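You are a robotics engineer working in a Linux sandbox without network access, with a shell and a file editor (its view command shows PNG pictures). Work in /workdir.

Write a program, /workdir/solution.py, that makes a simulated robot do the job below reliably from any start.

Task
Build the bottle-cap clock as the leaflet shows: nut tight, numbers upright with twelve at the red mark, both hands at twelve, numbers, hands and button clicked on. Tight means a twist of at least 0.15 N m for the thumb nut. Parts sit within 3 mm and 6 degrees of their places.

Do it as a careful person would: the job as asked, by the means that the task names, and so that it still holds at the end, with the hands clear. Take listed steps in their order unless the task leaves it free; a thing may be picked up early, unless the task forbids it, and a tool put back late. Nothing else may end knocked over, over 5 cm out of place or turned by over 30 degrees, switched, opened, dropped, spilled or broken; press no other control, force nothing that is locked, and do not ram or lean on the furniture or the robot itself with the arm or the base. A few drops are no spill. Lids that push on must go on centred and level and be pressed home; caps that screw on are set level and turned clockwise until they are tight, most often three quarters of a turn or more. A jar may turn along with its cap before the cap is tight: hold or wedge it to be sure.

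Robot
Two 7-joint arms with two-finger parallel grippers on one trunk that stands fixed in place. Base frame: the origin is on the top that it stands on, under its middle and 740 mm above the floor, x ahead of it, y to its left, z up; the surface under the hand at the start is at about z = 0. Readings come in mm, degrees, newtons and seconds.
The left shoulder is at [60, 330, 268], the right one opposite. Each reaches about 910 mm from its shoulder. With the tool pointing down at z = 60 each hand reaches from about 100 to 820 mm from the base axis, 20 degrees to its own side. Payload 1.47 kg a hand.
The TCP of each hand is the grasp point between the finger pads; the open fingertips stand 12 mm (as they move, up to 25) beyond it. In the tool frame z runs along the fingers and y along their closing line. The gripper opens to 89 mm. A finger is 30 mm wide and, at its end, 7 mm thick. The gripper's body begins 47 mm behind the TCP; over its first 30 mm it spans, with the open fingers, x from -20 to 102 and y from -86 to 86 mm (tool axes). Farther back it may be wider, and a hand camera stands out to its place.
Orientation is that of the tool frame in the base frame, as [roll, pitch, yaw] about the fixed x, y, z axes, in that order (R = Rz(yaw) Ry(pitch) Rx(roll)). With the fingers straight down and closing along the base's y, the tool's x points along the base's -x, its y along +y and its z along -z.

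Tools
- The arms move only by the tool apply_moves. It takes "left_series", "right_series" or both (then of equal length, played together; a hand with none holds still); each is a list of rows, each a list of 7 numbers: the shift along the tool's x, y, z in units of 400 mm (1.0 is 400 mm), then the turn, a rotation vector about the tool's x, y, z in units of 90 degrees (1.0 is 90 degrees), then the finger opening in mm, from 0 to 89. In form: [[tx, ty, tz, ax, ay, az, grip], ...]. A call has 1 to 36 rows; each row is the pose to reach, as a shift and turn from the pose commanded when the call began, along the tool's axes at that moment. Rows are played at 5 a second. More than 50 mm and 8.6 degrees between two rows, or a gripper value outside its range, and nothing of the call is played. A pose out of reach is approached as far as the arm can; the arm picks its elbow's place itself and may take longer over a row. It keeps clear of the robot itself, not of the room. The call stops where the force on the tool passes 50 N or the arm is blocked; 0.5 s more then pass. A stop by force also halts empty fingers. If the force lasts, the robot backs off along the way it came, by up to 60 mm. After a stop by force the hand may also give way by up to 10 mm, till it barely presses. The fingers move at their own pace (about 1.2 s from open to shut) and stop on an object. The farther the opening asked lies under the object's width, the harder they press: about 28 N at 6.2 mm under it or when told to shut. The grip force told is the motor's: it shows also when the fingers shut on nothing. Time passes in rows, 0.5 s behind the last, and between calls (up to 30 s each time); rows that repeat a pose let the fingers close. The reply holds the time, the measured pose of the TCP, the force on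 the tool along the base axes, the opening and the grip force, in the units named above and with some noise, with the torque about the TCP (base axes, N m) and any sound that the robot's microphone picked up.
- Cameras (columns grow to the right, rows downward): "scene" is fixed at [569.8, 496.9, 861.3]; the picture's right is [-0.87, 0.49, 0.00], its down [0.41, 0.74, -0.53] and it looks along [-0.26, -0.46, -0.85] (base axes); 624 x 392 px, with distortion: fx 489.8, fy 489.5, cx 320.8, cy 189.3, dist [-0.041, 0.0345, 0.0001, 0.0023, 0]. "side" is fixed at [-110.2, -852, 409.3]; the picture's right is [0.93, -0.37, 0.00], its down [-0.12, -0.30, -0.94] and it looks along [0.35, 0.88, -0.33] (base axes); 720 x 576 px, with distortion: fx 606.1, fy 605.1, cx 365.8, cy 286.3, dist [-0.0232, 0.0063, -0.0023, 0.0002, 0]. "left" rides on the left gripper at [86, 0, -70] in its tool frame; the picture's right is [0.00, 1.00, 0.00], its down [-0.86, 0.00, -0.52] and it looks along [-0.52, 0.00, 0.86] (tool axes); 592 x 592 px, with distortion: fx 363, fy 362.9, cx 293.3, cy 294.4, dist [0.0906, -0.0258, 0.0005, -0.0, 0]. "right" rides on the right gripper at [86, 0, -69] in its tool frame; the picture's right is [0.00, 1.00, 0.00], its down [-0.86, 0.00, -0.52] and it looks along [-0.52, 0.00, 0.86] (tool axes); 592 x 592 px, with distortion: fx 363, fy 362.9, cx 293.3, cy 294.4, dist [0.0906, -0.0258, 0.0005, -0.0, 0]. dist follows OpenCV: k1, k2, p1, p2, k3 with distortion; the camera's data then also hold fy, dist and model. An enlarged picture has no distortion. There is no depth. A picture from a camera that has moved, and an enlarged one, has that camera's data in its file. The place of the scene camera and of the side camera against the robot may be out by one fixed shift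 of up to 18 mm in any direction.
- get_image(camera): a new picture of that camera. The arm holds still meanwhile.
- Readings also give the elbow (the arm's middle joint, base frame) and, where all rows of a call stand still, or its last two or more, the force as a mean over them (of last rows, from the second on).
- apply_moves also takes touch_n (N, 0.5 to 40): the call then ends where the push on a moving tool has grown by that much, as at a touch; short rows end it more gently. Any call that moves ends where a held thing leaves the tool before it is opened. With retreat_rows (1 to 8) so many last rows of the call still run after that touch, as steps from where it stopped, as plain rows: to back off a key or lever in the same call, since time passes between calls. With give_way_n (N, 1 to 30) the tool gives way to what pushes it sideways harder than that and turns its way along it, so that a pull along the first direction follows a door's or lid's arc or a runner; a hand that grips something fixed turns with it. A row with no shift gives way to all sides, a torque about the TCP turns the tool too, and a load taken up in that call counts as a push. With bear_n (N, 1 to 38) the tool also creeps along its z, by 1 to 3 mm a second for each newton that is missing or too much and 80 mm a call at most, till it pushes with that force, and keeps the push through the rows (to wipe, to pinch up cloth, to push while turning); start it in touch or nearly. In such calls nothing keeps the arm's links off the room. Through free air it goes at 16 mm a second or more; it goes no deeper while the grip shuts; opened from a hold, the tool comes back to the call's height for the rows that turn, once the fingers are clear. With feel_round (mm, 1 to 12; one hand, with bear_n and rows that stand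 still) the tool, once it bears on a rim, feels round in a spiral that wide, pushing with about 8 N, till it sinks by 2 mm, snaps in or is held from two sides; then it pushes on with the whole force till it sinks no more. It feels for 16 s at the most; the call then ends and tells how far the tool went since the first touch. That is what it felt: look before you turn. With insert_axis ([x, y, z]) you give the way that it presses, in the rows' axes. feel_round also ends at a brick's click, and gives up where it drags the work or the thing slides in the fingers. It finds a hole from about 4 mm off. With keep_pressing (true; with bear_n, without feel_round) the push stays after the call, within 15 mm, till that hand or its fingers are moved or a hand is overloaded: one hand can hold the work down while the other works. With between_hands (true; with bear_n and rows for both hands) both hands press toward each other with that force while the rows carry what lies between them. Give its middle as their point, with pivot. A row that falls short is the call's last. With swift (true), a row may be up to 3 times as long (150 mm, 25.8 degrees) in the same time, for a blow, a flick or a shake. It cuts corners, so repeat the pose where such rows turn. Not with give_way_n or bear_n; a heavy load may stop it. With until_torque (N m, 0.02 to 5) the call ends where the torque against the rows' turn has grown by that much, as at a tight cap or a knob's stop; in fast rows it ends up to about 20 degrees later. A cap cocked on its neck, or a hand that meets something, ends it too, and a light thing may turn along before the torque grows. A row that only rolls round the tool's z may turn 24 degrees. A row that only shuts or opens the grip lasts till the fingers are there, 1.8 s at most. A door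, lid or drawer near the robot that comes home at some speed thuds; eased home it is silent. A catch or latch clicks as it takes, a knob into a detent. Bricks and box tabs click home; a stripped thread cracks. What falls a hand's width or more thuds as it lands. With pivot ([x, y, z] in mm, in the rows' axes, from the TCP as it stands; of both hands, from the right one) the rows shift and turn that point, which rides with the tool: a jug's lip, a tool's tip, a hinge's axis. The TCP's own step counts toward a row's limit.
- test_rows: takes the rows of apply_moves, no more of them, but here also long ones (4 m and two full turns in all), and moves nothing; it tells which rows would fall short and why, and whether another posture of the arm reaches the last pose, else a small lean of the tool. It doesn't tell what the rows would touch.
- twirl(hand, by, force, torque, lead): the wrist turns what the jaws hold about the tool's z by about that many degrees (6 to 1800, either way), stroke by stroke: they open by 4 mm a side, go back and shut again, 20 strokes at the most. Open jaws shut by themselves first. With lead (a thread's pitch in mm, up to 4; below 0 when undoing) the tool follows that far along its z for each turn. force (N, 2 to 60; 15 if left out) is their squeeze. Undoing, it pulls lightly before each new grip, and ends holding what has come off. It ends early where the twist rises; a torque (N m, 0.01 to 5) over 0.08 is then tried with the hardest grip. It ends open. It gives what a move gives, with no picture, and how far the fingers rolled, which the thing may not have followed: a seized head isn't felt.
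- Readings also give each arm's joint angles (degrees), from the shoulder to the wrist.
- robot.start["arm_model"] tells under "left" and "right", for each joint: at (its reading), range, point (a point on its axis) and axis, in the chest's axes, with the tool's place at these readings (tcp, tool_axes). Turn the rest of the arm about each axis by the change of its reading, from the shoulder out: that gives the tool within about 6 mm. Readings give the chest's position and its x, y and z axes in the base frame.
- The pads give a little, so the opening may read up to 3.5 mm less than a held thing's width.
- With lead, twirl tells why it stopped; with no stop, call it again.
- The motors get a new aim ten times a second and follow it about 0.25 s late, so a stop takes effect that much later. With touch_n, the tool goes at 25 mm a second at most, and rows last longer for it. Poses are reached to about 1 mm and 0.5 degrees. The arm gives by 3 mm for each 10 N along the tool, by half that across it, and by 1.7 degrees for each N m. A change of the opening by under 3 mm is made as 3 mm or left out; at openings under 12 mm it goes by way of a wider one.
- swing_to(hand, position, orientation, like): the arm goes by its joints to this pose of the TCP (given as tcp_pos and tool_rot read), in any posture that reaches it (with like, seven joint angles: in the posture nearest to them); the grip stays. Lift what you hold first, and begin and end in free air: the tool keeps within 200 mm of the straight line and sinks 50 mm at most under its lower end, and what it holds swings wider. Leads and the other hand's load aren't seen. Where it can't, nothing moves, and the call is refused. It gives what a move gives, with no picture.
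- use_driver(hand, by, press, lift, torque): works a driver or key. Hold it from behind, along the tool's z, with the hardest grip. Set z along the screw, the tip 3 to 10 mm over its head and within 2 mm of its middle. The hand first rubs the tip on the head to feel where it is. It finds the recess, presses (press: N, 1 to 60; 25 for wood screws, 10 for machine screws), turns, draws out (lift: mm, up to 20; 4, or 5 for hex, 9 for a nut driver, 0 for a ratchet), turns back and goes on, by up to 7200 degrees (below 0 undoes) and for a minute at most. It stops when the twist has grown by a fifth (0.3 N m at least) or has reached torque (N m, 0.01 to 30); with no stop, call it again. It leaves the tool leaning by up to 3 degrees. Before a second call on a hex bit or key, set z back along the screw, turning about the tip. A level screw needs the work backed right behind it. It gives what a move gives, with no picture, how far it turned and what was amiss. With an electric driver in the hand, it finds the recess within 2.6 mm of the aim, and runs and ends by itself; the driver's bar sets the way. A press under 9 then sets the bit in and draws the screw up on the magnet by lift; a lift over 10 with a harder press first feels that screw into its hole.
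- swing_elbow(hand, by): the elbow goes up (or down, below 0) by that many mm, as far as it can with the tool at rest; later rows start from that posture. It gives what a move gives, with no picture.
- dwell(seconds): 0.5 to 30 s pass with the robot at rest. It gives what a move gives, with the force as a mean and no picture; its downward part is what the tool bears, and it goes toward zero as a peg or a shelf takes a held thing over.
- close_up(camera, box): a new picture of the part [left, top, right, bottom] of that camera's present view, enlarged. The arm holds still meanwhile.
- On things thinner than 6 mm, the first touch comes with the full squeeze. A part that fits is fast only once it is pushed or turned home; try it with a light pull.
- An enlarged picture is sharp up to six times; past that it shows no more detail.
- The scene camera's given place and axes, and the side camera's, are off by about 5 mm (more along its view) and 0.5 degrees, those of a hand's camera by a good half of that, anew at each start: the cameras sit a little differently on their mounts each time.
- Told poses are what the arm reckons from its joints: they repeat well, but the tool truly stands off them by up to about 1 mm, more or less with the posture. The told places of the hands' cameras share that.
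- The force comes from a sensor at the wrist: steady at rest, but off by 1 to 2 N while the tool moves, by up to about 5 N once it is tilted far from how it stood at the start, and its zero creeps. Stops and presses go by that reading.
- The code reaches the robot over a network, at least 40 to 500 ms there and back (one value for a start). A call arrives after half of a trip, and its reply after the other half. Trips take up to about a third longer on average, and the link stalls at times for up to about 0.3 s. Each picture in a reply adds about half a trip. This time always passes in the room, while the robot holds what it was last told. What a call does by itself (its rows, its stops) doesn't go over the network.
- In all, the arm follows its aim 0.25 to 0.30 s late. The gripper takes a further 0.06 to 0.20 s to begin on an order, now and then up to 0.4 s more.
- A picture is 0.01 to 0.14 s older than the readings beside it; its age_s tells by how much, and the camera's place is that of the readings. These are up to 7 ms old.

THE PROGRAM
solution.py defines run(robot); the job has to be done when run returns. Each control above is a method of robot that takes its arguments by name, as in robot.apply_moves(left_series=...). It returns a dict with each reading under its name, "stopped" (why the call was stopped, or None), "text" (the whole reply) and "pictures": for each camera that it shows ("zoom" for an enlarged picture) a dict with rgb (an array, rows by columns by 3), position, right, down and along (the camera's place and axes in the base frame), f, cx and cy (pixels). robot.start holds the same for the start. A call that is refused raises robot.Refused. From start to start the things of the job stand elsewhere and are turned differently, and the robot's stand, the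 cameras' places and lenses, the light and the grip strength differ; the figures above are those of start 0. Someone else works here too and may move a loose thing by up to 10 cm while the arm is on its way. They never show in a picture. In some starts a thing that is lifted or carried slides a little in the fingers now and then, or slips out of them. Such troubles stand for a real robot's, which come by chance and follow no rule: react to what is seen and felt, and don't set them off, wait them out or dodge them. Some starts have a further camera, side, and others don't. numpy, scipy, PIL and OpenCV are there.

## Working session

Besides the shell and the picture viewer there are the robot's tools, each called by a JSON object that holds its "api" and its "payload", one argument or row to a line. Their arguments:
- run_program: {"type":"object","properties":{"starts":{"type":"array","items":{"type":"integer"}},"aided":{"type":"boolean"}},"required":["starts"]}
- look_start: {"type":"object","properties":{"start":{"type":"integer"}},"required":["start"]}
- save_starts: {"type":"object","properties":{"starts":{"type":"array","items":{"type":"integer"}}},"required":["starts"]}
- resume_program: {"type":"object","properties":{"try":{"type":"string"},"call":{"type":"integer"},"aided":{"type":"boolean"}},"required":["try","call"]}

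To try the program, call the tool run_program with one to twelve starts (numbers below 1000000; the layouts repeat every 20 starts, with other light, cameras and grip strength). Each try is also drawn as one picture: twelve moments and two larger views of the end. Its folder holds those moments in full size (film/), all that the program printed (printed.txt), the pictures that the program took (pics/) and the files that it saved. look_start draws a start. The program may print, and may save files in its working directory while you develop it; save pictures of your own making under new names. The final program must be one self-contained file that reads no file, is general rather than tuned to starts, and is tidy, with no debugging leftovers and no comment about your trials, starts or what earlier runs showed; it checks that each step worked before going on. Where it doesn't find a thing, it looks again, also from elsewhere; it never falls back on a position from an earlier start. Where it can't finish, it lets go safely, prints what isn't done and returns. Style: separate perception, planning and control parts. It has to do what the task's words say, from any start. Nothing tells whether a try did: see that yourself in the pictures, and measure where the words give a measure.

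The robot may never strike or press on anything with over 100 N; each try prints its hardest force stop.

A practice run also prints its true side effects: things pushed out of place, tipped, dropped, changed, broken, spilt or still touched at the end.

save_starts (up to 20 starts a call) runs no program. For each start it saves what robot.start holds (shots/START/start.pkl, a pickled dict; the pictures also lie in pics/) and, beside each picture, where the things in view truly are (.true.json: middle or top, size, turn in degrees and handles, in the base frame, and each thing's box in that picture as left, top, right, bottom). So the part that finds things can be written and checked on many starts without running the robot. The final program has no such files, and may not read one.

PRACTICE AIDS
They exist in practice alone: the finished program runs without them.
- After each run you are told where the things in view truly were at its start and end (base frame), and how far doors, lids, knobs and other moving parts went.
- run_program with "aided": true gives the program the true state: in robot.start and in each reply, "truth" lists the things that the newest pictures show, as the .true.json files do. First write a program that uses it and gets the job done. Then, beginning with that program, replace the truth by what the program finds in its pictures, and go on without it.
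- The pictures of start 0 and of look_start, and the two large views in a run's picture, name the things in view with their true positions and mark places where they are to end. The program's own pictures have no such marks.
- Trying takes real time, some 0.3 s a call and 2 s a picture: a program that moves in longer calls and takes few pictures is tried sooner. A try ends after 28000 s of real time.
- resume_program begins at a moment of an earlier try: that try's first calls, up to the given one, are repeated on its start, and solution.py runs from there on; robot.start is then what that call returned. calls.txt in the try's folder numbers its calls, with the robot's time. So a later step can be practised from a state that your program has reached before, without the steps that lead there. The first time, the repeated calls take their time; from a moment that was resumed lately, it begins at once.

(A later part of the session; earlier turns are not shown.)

```bash
cd /workdir; echo '{}' > dev/opt.json; dev/build.sh dev/log.py; cat src/p0_geometry.py src/p1_kit.py
```

```text
2999 solution.py
"""Builds the bottle-cap clock in the order of its leaflet.

The file has five parts: geometry, the shapes of the kit, perception, planning
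and control; the job at the end ties them together. Lengths are in mm, angles
in degrees, forces in N. A pose is a 4 x 4 matrix in the base frame. In a
part's own frame z is up, the origin lies in the middle of its underside and x
points to twelve o'clock.
"""
import functools
import heapq
import itertools
import math
import re
from dataclasses import dataclass, field

import cv2
import numpy as np
from scipy import ndimage
from scipy.spatial import ConvexHull
from scipy.spatial.transform import Rotation


class Trouble(Exception):
    """A step did not work out; the message says what was seen or felt."""


class Missing(Trouble):
    """Trying again would not help."""


# ---------------------------------------------------------------------------
# Geometry
# ---------------------------------------------------------------------------

UP = np.array([0.0, 0.0, 1.0])


def frame(position=(0, 0, 0), rotation=np.eye(3)):
    pose = np.eye(4)
    pose[:3, :3] = rotation
    pose[:3, 3] = position
    return pose


def shift(x=0.0, y=0.0, z=0.0):
    return frame((x, y, z))


def turn(x=0.0, y=0.0, z=0.0):
    """The pose that turns by the rotation vector (x, y, z)."""
    return frame(rotation=cv2.Rodrigues(np.radians([x, y, z], dtype=float))[0])


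def motion(six):
    """The pose with the shift six[:3] and the rotation vector six[3:]."""
    return shift(*six[:3]) @ turn(*six[3:])


def six_of(pose):
    return np.r_[pose[:3, 3], Rotation.from_matrix(pose[:3, :3]).as_rotvec(degrees=True)]


def inverse(pose):
    return frame(-pose[:3, :3].T @ pose[:3, 3], pose[:3, :3].T)


def carry(pose, points):
    return np.asarray(points, float) @ pose[:3, :3].T + pose[:3, 3]


def place_of(pose):
    return pose[:3, 3].copy()


def yaw_of(pose):
    return math.degrees(math.atan2(pose[1, 0], pose[0, 0]))


def tilt_of(pose):
    return math.degrees(math.acos(np.clip(pose[2, 2], -1, 1)))


def level(pose):
    """The upright pose with the same place and heading."""
    return frame(place_of(pose)) @ turn(z=yaw_of(pose))


def wrap(angle, period=360.0):
    return (angle + period / 2) % period - period / 2


def length(vector):
    return float(np.linalg.norm(vector))


def unit(vectors):
    return vectors / np.maximum(np.linalg.norm(vectors, axis=-1, keepdims=True), 1e-9)


def bearing(vector):
    return math.degrees(math.atan2(vector[1], vector[0]))


def heading(angle):
    return np.array([math.cos(math.radians(angle)), math.sin(math.radians(angle)), 0.0])


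def gap_between(one, other):
    """Distance and angle between two poses."""
    six = six_of(inverse(one) @ other)
    return length(six[:3]), length(six[3:])


def axes_from(z_axis, x_hint):
    """The rotation with this z axis whose x axis is nearest to the hint."""
    z_axis = unit(np.asarray(z_axis, float))
    y_axis = np.cross(z_axis, x_hint)
    if length(y_axis) < 1e-6:
        y_axis = np.cross(z_axis, np.roll(z_axis, 1) * (1, -1, 0.5))
    y_axis = unit(y_axis)
    return np.c_[np.cross(y_axis, z_axis), y_axis, z_axis]


def pointing_down(position, yaw, lean=0.0):
    """A tool pose, fingers down, camera toward yaw; a lean lifts the camera's side."""
    return frame(position) @ turn(z=yaw) @ turn(x=180) @ turn(y=lean)


class Solid:
    """A convex body, given by its corners."""

    def __init__(self, corners):
        self.corners = np.asarray(corners, float)
        self.hull = ConvexHull(self.corners)
        self.planes = np.unique(np.round(self.hull.equations, 5), axis=0)
        self.low, self.high = self.corners.min(axis=0), self.corners.max(axis=0)

    def moved(self, pose):
        return Solid(carry(pose, self.corners))

    def distance(self, points):
        """At most the distance of each point from the body; below 0 inside it."""
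        return (points @ self.planes[:, :3].T + self.planes[:, 3]).max(axis=-1)

    def hides(self, points, eye, skin=0.05):
        """Which points are behind or inside the body, seen from the eye."""
        start = points @ self.planes[:, :3].T + self.planes[:, 3] + skin
        slope = (self.planes[:, :3] @ eye + self.planes[:, 3] + skin) - start
        crossing = -start / np.where(np.abs(slope) < 1e-9, 1e-9, slope)
        enters = np.where(slope <= -1e-9, crossing, 0).max(axis=1)
        leaves = np.where(slope > -1e-9, crossing, 1).min(axis=1)
        return np.maximum(enters, 0) < np.minimum(leaves, 1)

    def skin(self, step):
        """Points all over the surface, about step apart."""
        points = []
        for a, b, c in self.corners[self.hull.simplices]:
            count = math.ceil(2 * max(length(b - a), length(c - a), length(c - b)) / step)
            u, v = np.array([(i, j) for i in range(count + 1) for j in range(count + 1 - i)]).T / count
            points.append(a + np.outer(u, b - a) + np.outer(v, c - a))
        points = np.vstack(points)
        points = points[np.argsort(-np.linalg.norm(points - points.mean(axis=0), axis=1))]
        return points[np.unique(np.floor(points / step), axis=0, return_index=True)[1]]

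    def edge_points(self, step):
        """Rows of point, direction and the normals of the two faces that meet there."""
        normals, rows = self.hull.equations[:, :3], []
        for face, others in enumerate(self.hull.neighbors):
            for corner, other in enumerate(others):
                if other > face and normals[face] @ normals[other] < 0.99999:
                    a, b = self.corners[np.delete(self.hull.simplices[face], corner)]
                    rows += line_points(a, b, step, normals[face], normals[other])
        return rows


def line_points(a, b, step, normal, other_normal):
    count = max(1, round(length(b - a) / step))
    return [np.r_[a + (b - a) * (k + 0.5) / count, unit(b - a), normal, other_normal]
            for k in range(count)]


def circle(radius, z=0.0, count=48, centre=(0, 0)):
    angles = np.arange(count) * 2 * math.pi / count
    return np.c_[centre[0] + radius * np.cos(angles), centre[1] + radius * np.sin(angles),
                 np.full(count, float(z))]


def box(x_range, y_range, z_range):
    return Solid(list(itertools.product(x_range, y_range, z_range)))


def turned_body(profile, count=48, centre=(0, 0)):
    """A body of revolution about z, from (radius, z) pairs."""
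    return Solid(np.vstack([circle(radius, z, count, centre) for radius, z in profile]))


def prism(outline, z_range):
    return Solid([(x, y, z) for x, y in outline for z in z_range])


class Shape:
    """What a camera can see of a thing: the edges of its solids and flat marks.

    A mark is a closed outline with the normal of its face; lines are drawn
    as a thin dark stroke rather than as the border between two colours. The
    true edges lie within play of these.
    """

    def __init__(self, solids, marks=(), lines=(), step=1.0, play=0.3):
        self.solids, self.play = list(solids), play
        rows = [row for solid in solids for row in solid.edge_points(step)]
        counts = [len(rows)]
        for group in (marks, lines):
            for outline, normal in group:
                for a, b in zip(outline, np.roll(outline, -1, axis=0)):
                    rows += line_points(a, b, step, normal, normal)
            counts.append(len(rows))
        self.points, self.directions, self.normal_a, self.normal_b = np.hsplit(np.array(rows), 4)
        index = np.arange(len(rows))
        self.sharp = (index >= counts[0]) | (np.sum(self.normal_a * self.normal_b, axis=1) < 0.8)
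        self.stroke = index >= counts[1]

    def visible(self, eye):
        """Indices of the edge points in sight, and which of them are on an outline."""
        sight = unit(eye - self.points)
        facing_a = np.sum(sight * self.normal_a, axis=1)
        facing_b = np.sum(sight * self.normal_b, axis=1)
        outline = (facing_a > 0) != (facing_b > 0)
        index = np.flatnonzero(outline | (self.sharp & (np.minimum(facing_a, facing_b) > 0.15)))
        for solid in self.solids:
            index = index[~solid.hides(self.points[index], eye)]
        return index, outline[index]


# ---------------------------------------------------------------------------
# The shapes of the kit and of the hand
# ---------------------------------------------------------------------------

CRADLE_FLOOR, CRADLE_SEAT = 12.0, 28.0
DIAL_FACE, PEG_TOP, PEG_CIRCLE = 5.0, 14.0, 82.0
RISER_TOP, STRIP_TOP, TRAY_TOP = 35.0, 10.0, 12.0
CAP_TOP, LABEL_RADIUS = 6.7, 10.8

# The outlines of the digits on the caps: right and up in tenths of a mm.
DIGITS = {
    "0": "-1,72 -19,68 -27,63 -34,55 -42,35 -44,2 -41,-26 -32,-45 -27,-51 -17,-56 -6,-59 4,-59 20,-54 28,-48 33,-40 "
         "38,-29 42,-15 43,18 39,39 36,48 30,58 18,68 / -4,52 3,52 11,47 15,39 18,23 18,-11 15,-27 10,-36 1,-40 -8,-38 "
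         "-14,-32 -18,-21 -19,-7 -19,20 -17,39 -13,46 -9,50",
    "1": "-8,69 -39,48 -39,30 -12,47 -9,46 -9,-37 -11,-38 -39,-38 -40,-55 -37,-57 45,-57 44,-38 17,-38 16,-37 16,68",
    "2": "-26,64 -32,59 -39,50 -43,39 -43,34 -20,33 -17,41 -13,47 -7,49 1,49 6,48 12,44 15,37 15,30 8,18 -22,-9 "
         "-38,-27 -45,-39 -45,-56 41,-57 41,-37 -15,-36 -11,-28 24,2 34,14 39,29 39,40 36,51 27,62 12,68 -10,69",
    "3": "-9,69 -20,67 -31,61 -40,51 -45,37 -21,34 -17,44 -13,48 -5,51 5,49 11,44 14,38 14,30 12,25 4,19 -15,16 -15,-2 "
         "3,-3 11,-7 17,-15 16,-27 13,-31 8,-35 -7,-37 -17,-32 -23,-20 -46,-22 -47,-24 -41,-39 -30,-50 -15,-56 5,-57 "
         "16,-55 27,-50 34,-44 39,-36 41,-26 41,-17 39,-8 29,2 14,8 26,13 33,20 38,30 38,41 36,49 32,56 23,64 9,69",
    "4": "5,69 -48,-11 -49,-29 -48,-31 7,-31 9,-33 9,-56 31,-57 33,-31 47,-31 49,-30 49,-13 33,-12 32,-11 32,68 / 8,44 "
         "8,-11 -27,-12 -28,-10",
    "5": "-38,69 -42,0 -19,0 -8,7 5,7 9,5 15,0 18,-7 19,-17 17,-25 14,-30 4,-37 -7,-37 -13,-35 -18,-31 -22,-23 -45,-24 "
         "-43,-35 -39,-42 -33,-48 -19,-55 -9,-57 4,-57 19,-53 27,-49 34,-42 41,-30 43,-19 43,-8 41,3 37,11 32,18 27,22 "
         "16,26 -2,27 -17,21 -16,50 -14,51 36,51 36,68",
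    "6": "0,69 -11,68 -20,64 -28,59 -34,51 -39,41 -43,27 -44,-6 -40,-27 -31,-43 -24,-50 -16,-54 -5,-57 6,-57 15,-55 "
         "24,-51 33,-43 40,-28 41,-9 39,1 35,9 29,16 22,21 11,23 -3,23 -11,19 -19,12 -21,13 -20,27 -17,37 -13,43 -6,49 "
         "-2,51 6,50 12,45 17,38 38,42 33,54 25,63 13,68 / -3,6 4,5 11,1 15,-4 17,-11 17,-21 14,-30 10,-35 3,-38 "
         "-4,-38 -11,-34 -16,-27 -19,-18 -19,-9 -15,-1 -10,4",
    "7": "-43,69 -43,49 18,48 -3,15 -14,-5 -21,-24 -24,-39 -25,-56 -1,-57 3,-29 10,-8 22,17 42,49 42,68",
    "8": "-16,68 -26,64 -32,60 -38,54 -42,44 -42,33 -39,23 -32,15 -22,9 -34,3 -41,-5 -45,-16 -44,-31 -38,-43 -27,-52 "
         "-9,-57 12,-56 23,-53 30,-48 36,-42 41,-33 43,-17 38,-4 31,3 19,9 29,15 37,24 39,33 39,43 33,56 27,62 21,65 "
         "5,69 / -11,-1 -5,1 4,0 10,-2 15,-7 17,-14 17,-25 15,-32 11,-37 3,-40 -5,-40 -13,-37 -17,-33 -20,-25 -20,-12 "
         "-16,-5 / -9,51 4,52 12,46 15,39 15,31 13,24 9,20 3,18 -6,18 -11,20 -15,24 -17,29 -17,41 -15,47",
    "9": "-9,69 -27,63 -34,58 -40,50 -45,33 -43,12 -38,2 -33,-4 -28,-8 -18,-12 -1,-12 8,-8 17,-1 17,-10 15,-23 10,-31 "
         "5,-36 -1,-38 -7,-38 -13,-36 -17,-32 -21,-25 -39,-27 -42,-29 -37,-42 -29,-51 -16,-56 1,-57 9,-55 19,-51 "
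         "27,-44 32,-37 37,-25 40,-12 41,21 36,45 26,59 19,65 11,68 / -5,51 1,50 8,47 14,39 16,31 16,21 13,13 7,7 -1,5 "
         "-8,6 -13,9 -18,16 -20,23 -20,33 -17,43 -11,49",
}


@dataclass
class Patch:
    """Points of a thing, all at one height, that show a paint; with a weight below 0, that don't."""
    paint: str
    z: float
    points: np.ndarray
    weight: float = 1.0


@dataclass(eq=False)
class Thing:
    """Something on the table.

    The pattern is how a large thing looks from above, and the front is what
    tells its four quarter turns apart. Posts stand on it, mostly out of sight.
    """
    name: str
    shape: Shape
    pattern: tuple = ()
    front: tuple = ()
    posts: tuple = ()

    @property
    def corners(self):
        return np.vstack([solid.corners for solid in self.shape.solids])

    @property
    def middle(self):
        return (self.corners.min(axis=0) + self.corners.max(axis=0)) / 2

    @property
    def size(self):
        return float(np.ptp(self.corners, axis=0).max())


@dataclass(eq=False)
class Grip:
    """A way to hold a part.

    Each hold is a frame on the part whose y axis is a line along which the
    fingers can close; they then stand width apart and may touch the part
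    between the two heights of the band. A makeshift grip has a cost. For a
    thin part the fingertips go up to graze mm lower than is clear, or until
    they touch; only their corners get hold of a flat one on a bare top.
    """
    width: float
    band: tuple
    holds: list
    cost: float = 0.0
    graze: float = 0.0
    by_corners: bool = False


@dataclass(eq=False)
class Part(Thing):
    """A thing that the robot handles, by the first of its grips where it can.

    After a turn by period about z it looks the same. The first of its solids,
    as many as painted says, have its paint. Let go at a tilt under topple, it
    falls upright. A cap also has a number and a label.
    """
    paint: str = ""
    grips: tuple = ()
    period: float = 360.0
    painted: int = 1
    topple: float = 35.0
    number: int = 0
    label: Shape = None

    @property
    def width(self):
        return self.grips[0].width

    def turned_over(self, pose):
        """The pose with the part's main body in the same place, but upside down."""
        middle = frame(self.shape.solids[0].corners.mean(axis=0))
        return pose @ middle @ turn(x=180) @ inverse(middle)


def turns(step, first=0.0):
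    return [turn(z=angle) for angle in np.arange(first, 360, step)]


def peg_place(hour):
    return PEG_CIRCLE * heading(-30 * hour)


def area(half_x, half_y, centres=((0, 0),), step=4.0):
    """Points that fill a rectangle about each of the centres."""
    xs, ys = (np.linspace(-half, half, round(2 * half / step) + 1) for half in (half_x, half_y))
    return np.array([(centre[0] + x, centre[1] + y) for centre in centres for x in xs for y in ys])


def border(half_x, half_y):
    """Points in a narrow band just outside a rectangle."""
    points = area(half_x + 12, half_y + 12)
    return points[np.any(np.abs(points) > (half_x + 2, half_y + 2), axis=1)]


def cradle_shape():
    solids = [box((-118, 118), (-118, 118), (0, CRADLE_FLOOR)), box((-34.4, -29.2), (-34.4, 34.4), (12, 16.6))]
    for side in (1, -1):
        solids += [box((-29.2, 34.4), (side * 29.2, side * 34.4), (12, 16.6)),
                   box((29.2, 34.4), (side * 13.3, side * 29.2), (12, 16.6))]
        for end in (1, -1):
            solids += [box((end * 80.3, end * 115.6), (side * 80.3, side * 115.6), (12, CRADLE_SEAT)),
                       box((end * 80.3, end * 115.6), (side * 106.3, side * 115.6), (CRADLE_SEAT, 31.2)),
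                       box((end * 106.3, end * 115.6), (side * 80.3, side * 106.3), (CRADLE_SEAT, 31.2))]
    screws = [(circle(4.05, 12.2, 16, centre), UP) for centre in itertools.product((-55, 55), (-100, 100))]
    return Shape(solids, screws, step=3)


def dial_shape():
    pegs = [turned_body([(12.9, DIAL_FACE), (12.9, 12.4), (11.4, PEG_TOP)], 24, peg[:2]) for peg in PEGS]
    return Shape([box((-105, 105), (-105, 105), (0, DIAL_FACE))] + pegs,
                 marks=[(circle(4.75, DIAL_FACE, 16), UP), (RED_MARK, UP)],
                 lines=[(circle(62.9, DIAL_FACE, 96), UP)], step=4)


def shaft_solids():
    return [turned_body([(4.0, 16), (4.0, 33.5), (3.0, 35)], 24), turned_body([(2.8, 35), (2.8, 44.3), (2.0, 45.3)], 24),
            turned_body([(1.75, 45.3), (1.75, 56.6), (1.0, 58)], 24)]


def bored(solids, radius, height, step=1.0):
    """The shape of solids with a hole along z through them."""
    return Shape(solids, [(circle(radius, height, 24), UP), (circle(radius, 0, 24), -UP)], step=step)


def hand_shape(reach, root, belly, bore):
    blade = [(6.5, root), (0.7 * reach, belly), (reach, 0), (0.7 * reach, -belly), (6.5, -root)]
    return bored([turned_body([(7.5, 0), (7.5, 9)], 24), prism(blade, (0.2, 1.4))], bore, 9)


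def number_outlines(number):
    """The printed number as closed outlines in the cap's frame."""
    scale, middles = (1.004, [(0, 0)]) if number < 10 else (0.79, [(-4.13, 0.15), (3.97, 0.15)])
    outlines = [np.array([pair.split(",") for pair in outline.split()], float) * scale / 10 + middle
                for digit, middle in zip(str(number), middles) for outline in DIGITS[digit].split("/")]
    if number in (6, 9):
        outlines.append(np.array([(-3.5, -8.5), (3.5, -8.5), (3.5, -7.2), (-3.5, -7.2)]))
    return [np.c_[outline[:, 1], -outline[:, 0], np.full(len(outline), CAP_TOP)] for outline in outlines]


def cap_part(number):
    marks = number_outlines(number) + [circle(LABEL_RADIUS, CAP_TOP)]
    return Part(f"cap {number}", Shape([turned_body([(15.7, 0), (13.6, 5.2), (12.4, CAP_TOP)], 24)]),
                paint=("red", "yellow", "teal")[number % 3], grips=[Grip(31.4, (0, 4.5), turns(15), graze=1.0)],
                topple=67, number=number, label=Shape([], [(mark, UP) for mark in marks]))


PEGS = [peg_place(hour) for hour in range(12)]
RED_MARK = np.array([(63.0, 0, DIAL_FACE), (44.1, 9.4, DIAL_FACE), (44.1, -9.4, DIAL_FACE)])
TRAY_PLACES = [np.array([x, y, 23.0]) for x in (-52, 0, 52) for y in (-78, -26, 26, 78)]

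CRADLE = Thing("cradle", cradle_shape(), (
    Patch("wood", 12, area(112, 112)), Patch("wood", 12, border(118, 118), -1),
    Patch("orange", 28, area(12, 12, list(itertools.product((-98, 98), repeat=2))), 0.5),
    Patch("orange", 12, area(12, 12, ((98, 0), (-98, 0), (0, 98), (0, -98))), -0.5)),
    (Patch("orange", 16.6, area(0, 8, [(-31.8, 0)])), Patch("orange", 14, area(0, 8, [(31.8, 0)]), -1)))
STRIP = Thing("strip", Shape([box((-120, 120), (-50, 50), (0, STRIP_TOP))], step=3), (
    Patch("wood", STRIP_TOP, area(116, 46)), Patch("wood", STRIP_TOP, border(120, 50), -1)))
TRAY = Thing("tray", Shape([box((-80, 80), (-104, 104), (0, TRAY_TOP))], step=3), (
    Patch("wood", 30, area(6, 6, TRAY_PLACES), -1), Patch("wood", TRAY_TOP, area(76, 100), 1),
    Patch("wood", TRAY_TOP, border(80, 104), -1)),
    posts=tuple(turned_body([(11, TRAY_TOP), (11, 27), (10, 28)], 24, place[:2]) for place in TRAY_PLACES))
POSTS = Shape([*TRAY.shape.solids, *TRAY.posts], step=1.5)
SHAFT = Shape(shaft_solids())
HANGER = Shape([box((27.8, 51.8), (-9.7, 9.7), (0, 2))], play=0.6)
RISER = turned_body([(100, 0), (100, RISER_TOP)], 16)

DIAL = Part("board", dial_shape(), (
    Patch("pale", DIAL_FACE, area(100, 100)), Patch("pale", DIAL_FACE, border(105, 105), -0.7),
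    Patch("wood", PEG_TOP, area(6, 6, PEGS))),
    (Patch("red", DIAL_FACE, area(4, 4, [(49, 0)])),),
    grips=[Grip(25.8, (DIAL_FACE, 12.4), [frame(peg) @ turn(z=side + bearing(peg)) for peg in PEGS for side in (90, -90)])])
MOVEMENT = Part("movement", Shape([box((-27.8, 27.8), (-27.8, 27.8), (0, 15.8)), *HANGER.solids, *SHAFT.solids],
                                  step=1.5, play=0.6),
                paint="black", grips=[Grip(56, (5.5, 16), turns(90)), Grip(8, (22, 33), turns(15), 2.0)])
WASHER = Part("washer", bored([turned_body([(12, 0), (12, 1.6)])], 4.4, 1.6),
              paint="steel", period=30,
              grips=[Grip(24, (-1, 1.6), turns(15)), Grip(24, (0, 1.6), turns(15), graze=4.0, by_corners=True)])
NUT = Part("nut", bored([turned_body([(11.5, 0), (11.5, 9)], 12)], 4.3, 9),
           paint="yellow", grips=[Grip(22.2, (0, 9), turns(30, 15))], period=30, topple=55)
CAPS = [cap_part(number) for number in (12, 3, 6, 9, 1, 4, 7, 10, 2, 5, 8, 11)]
HOUR_HAND = Part("hour hand", hand_shape(46, 3.05, 6.0, 2.9),
                 paint="black", grips=[Grip(15, (0, 9), turns(15))], painted=2)
MINUTE_HAND = Part("minute hand", hand_shape(64, 3.0, 3.9, 1.85),
                   paint="blue", grips=[Grip(15, (0, 9), turns(15))], painted=2)
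BUTTON = Part("button", Shape([turned_body([(6.5, 0), (6.5, 9), (3.5, 11.5)], 24)], [(circle(1.85, 0, 24), -UP)]),
              paint="red", grips=[Grip(13, (0, 9), turns(15))], period=30)
HANDS = (HOUR_HAND, MINUTE_HAND)


@dataclass
class Seat:
    """Where a part ends, as the height of its underside above that of the cradle or the board.

    It begins to enter mouth mm higher, and can be let go from slack mm higher
    on. The fingers bring it no lower than drop mm above its seat, and with a
    push of so many N at most.
    """
    height: float
    mouth: float
    slack: float
    drop: float = 0.0
    push: float = 3.5


SEATS = {MOVEMENT: Seat(CRADLE_FLOOR, 5, 2.4), DIAL: Seat(CRADLE_SEAT, 42, 2), WASHER: Seat(DIAL_FACE, 37, 14, 4),
         NUT: Seat(6.6, 35.5, 7.5), HOUR_HAND: Seat(18.4, 24, 8.4, push=6), MINUTE_HAND: Seat(28.6, 13.7, 9.7, push=6),
         BUTTON: Seat(38, 4.5, 2.5), **{cap: Seat(9.2, 5, 2.5) for cap in CAPS}}

PAD_HALF_WIDTH = 15.0


def fingertip(opening):
    """How far the fingertips stand beyond the TCP; they swing on links of 55 mm."""
    return math.sqrt(55 ** 2 - (opening / 2 - 9) ** 2) - 29.75


def finger_solids(opening, tip=None):
    tip = fingertip(opening) if tip is None else tip
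    solids = []
    for side in (1, -1):
        sections = [((-16, 16), (0, 7), (0, 42))], [((-9, 9), (3, 13), (9,)), ((-13, 13), (3, 36), (52, 70))]
        for group in sections:
            solids.append(Solid([(x, side * (opening / 2 + y), tip - z)
                                 for section in group for x, y, z in itertools.product(*section)]))
    return solids


def body_solids(opening):
    span = max(55, opening / 2 + 42)
    return [box((-20, 20), (-span, span), (-77, -47)), box((20, 102), (-35, 35), (-100, -47)),
            box((-55, 45), (-52, 52), (-150, -77)), turned_body([(45, -280), (45, -150)], 12)]
```

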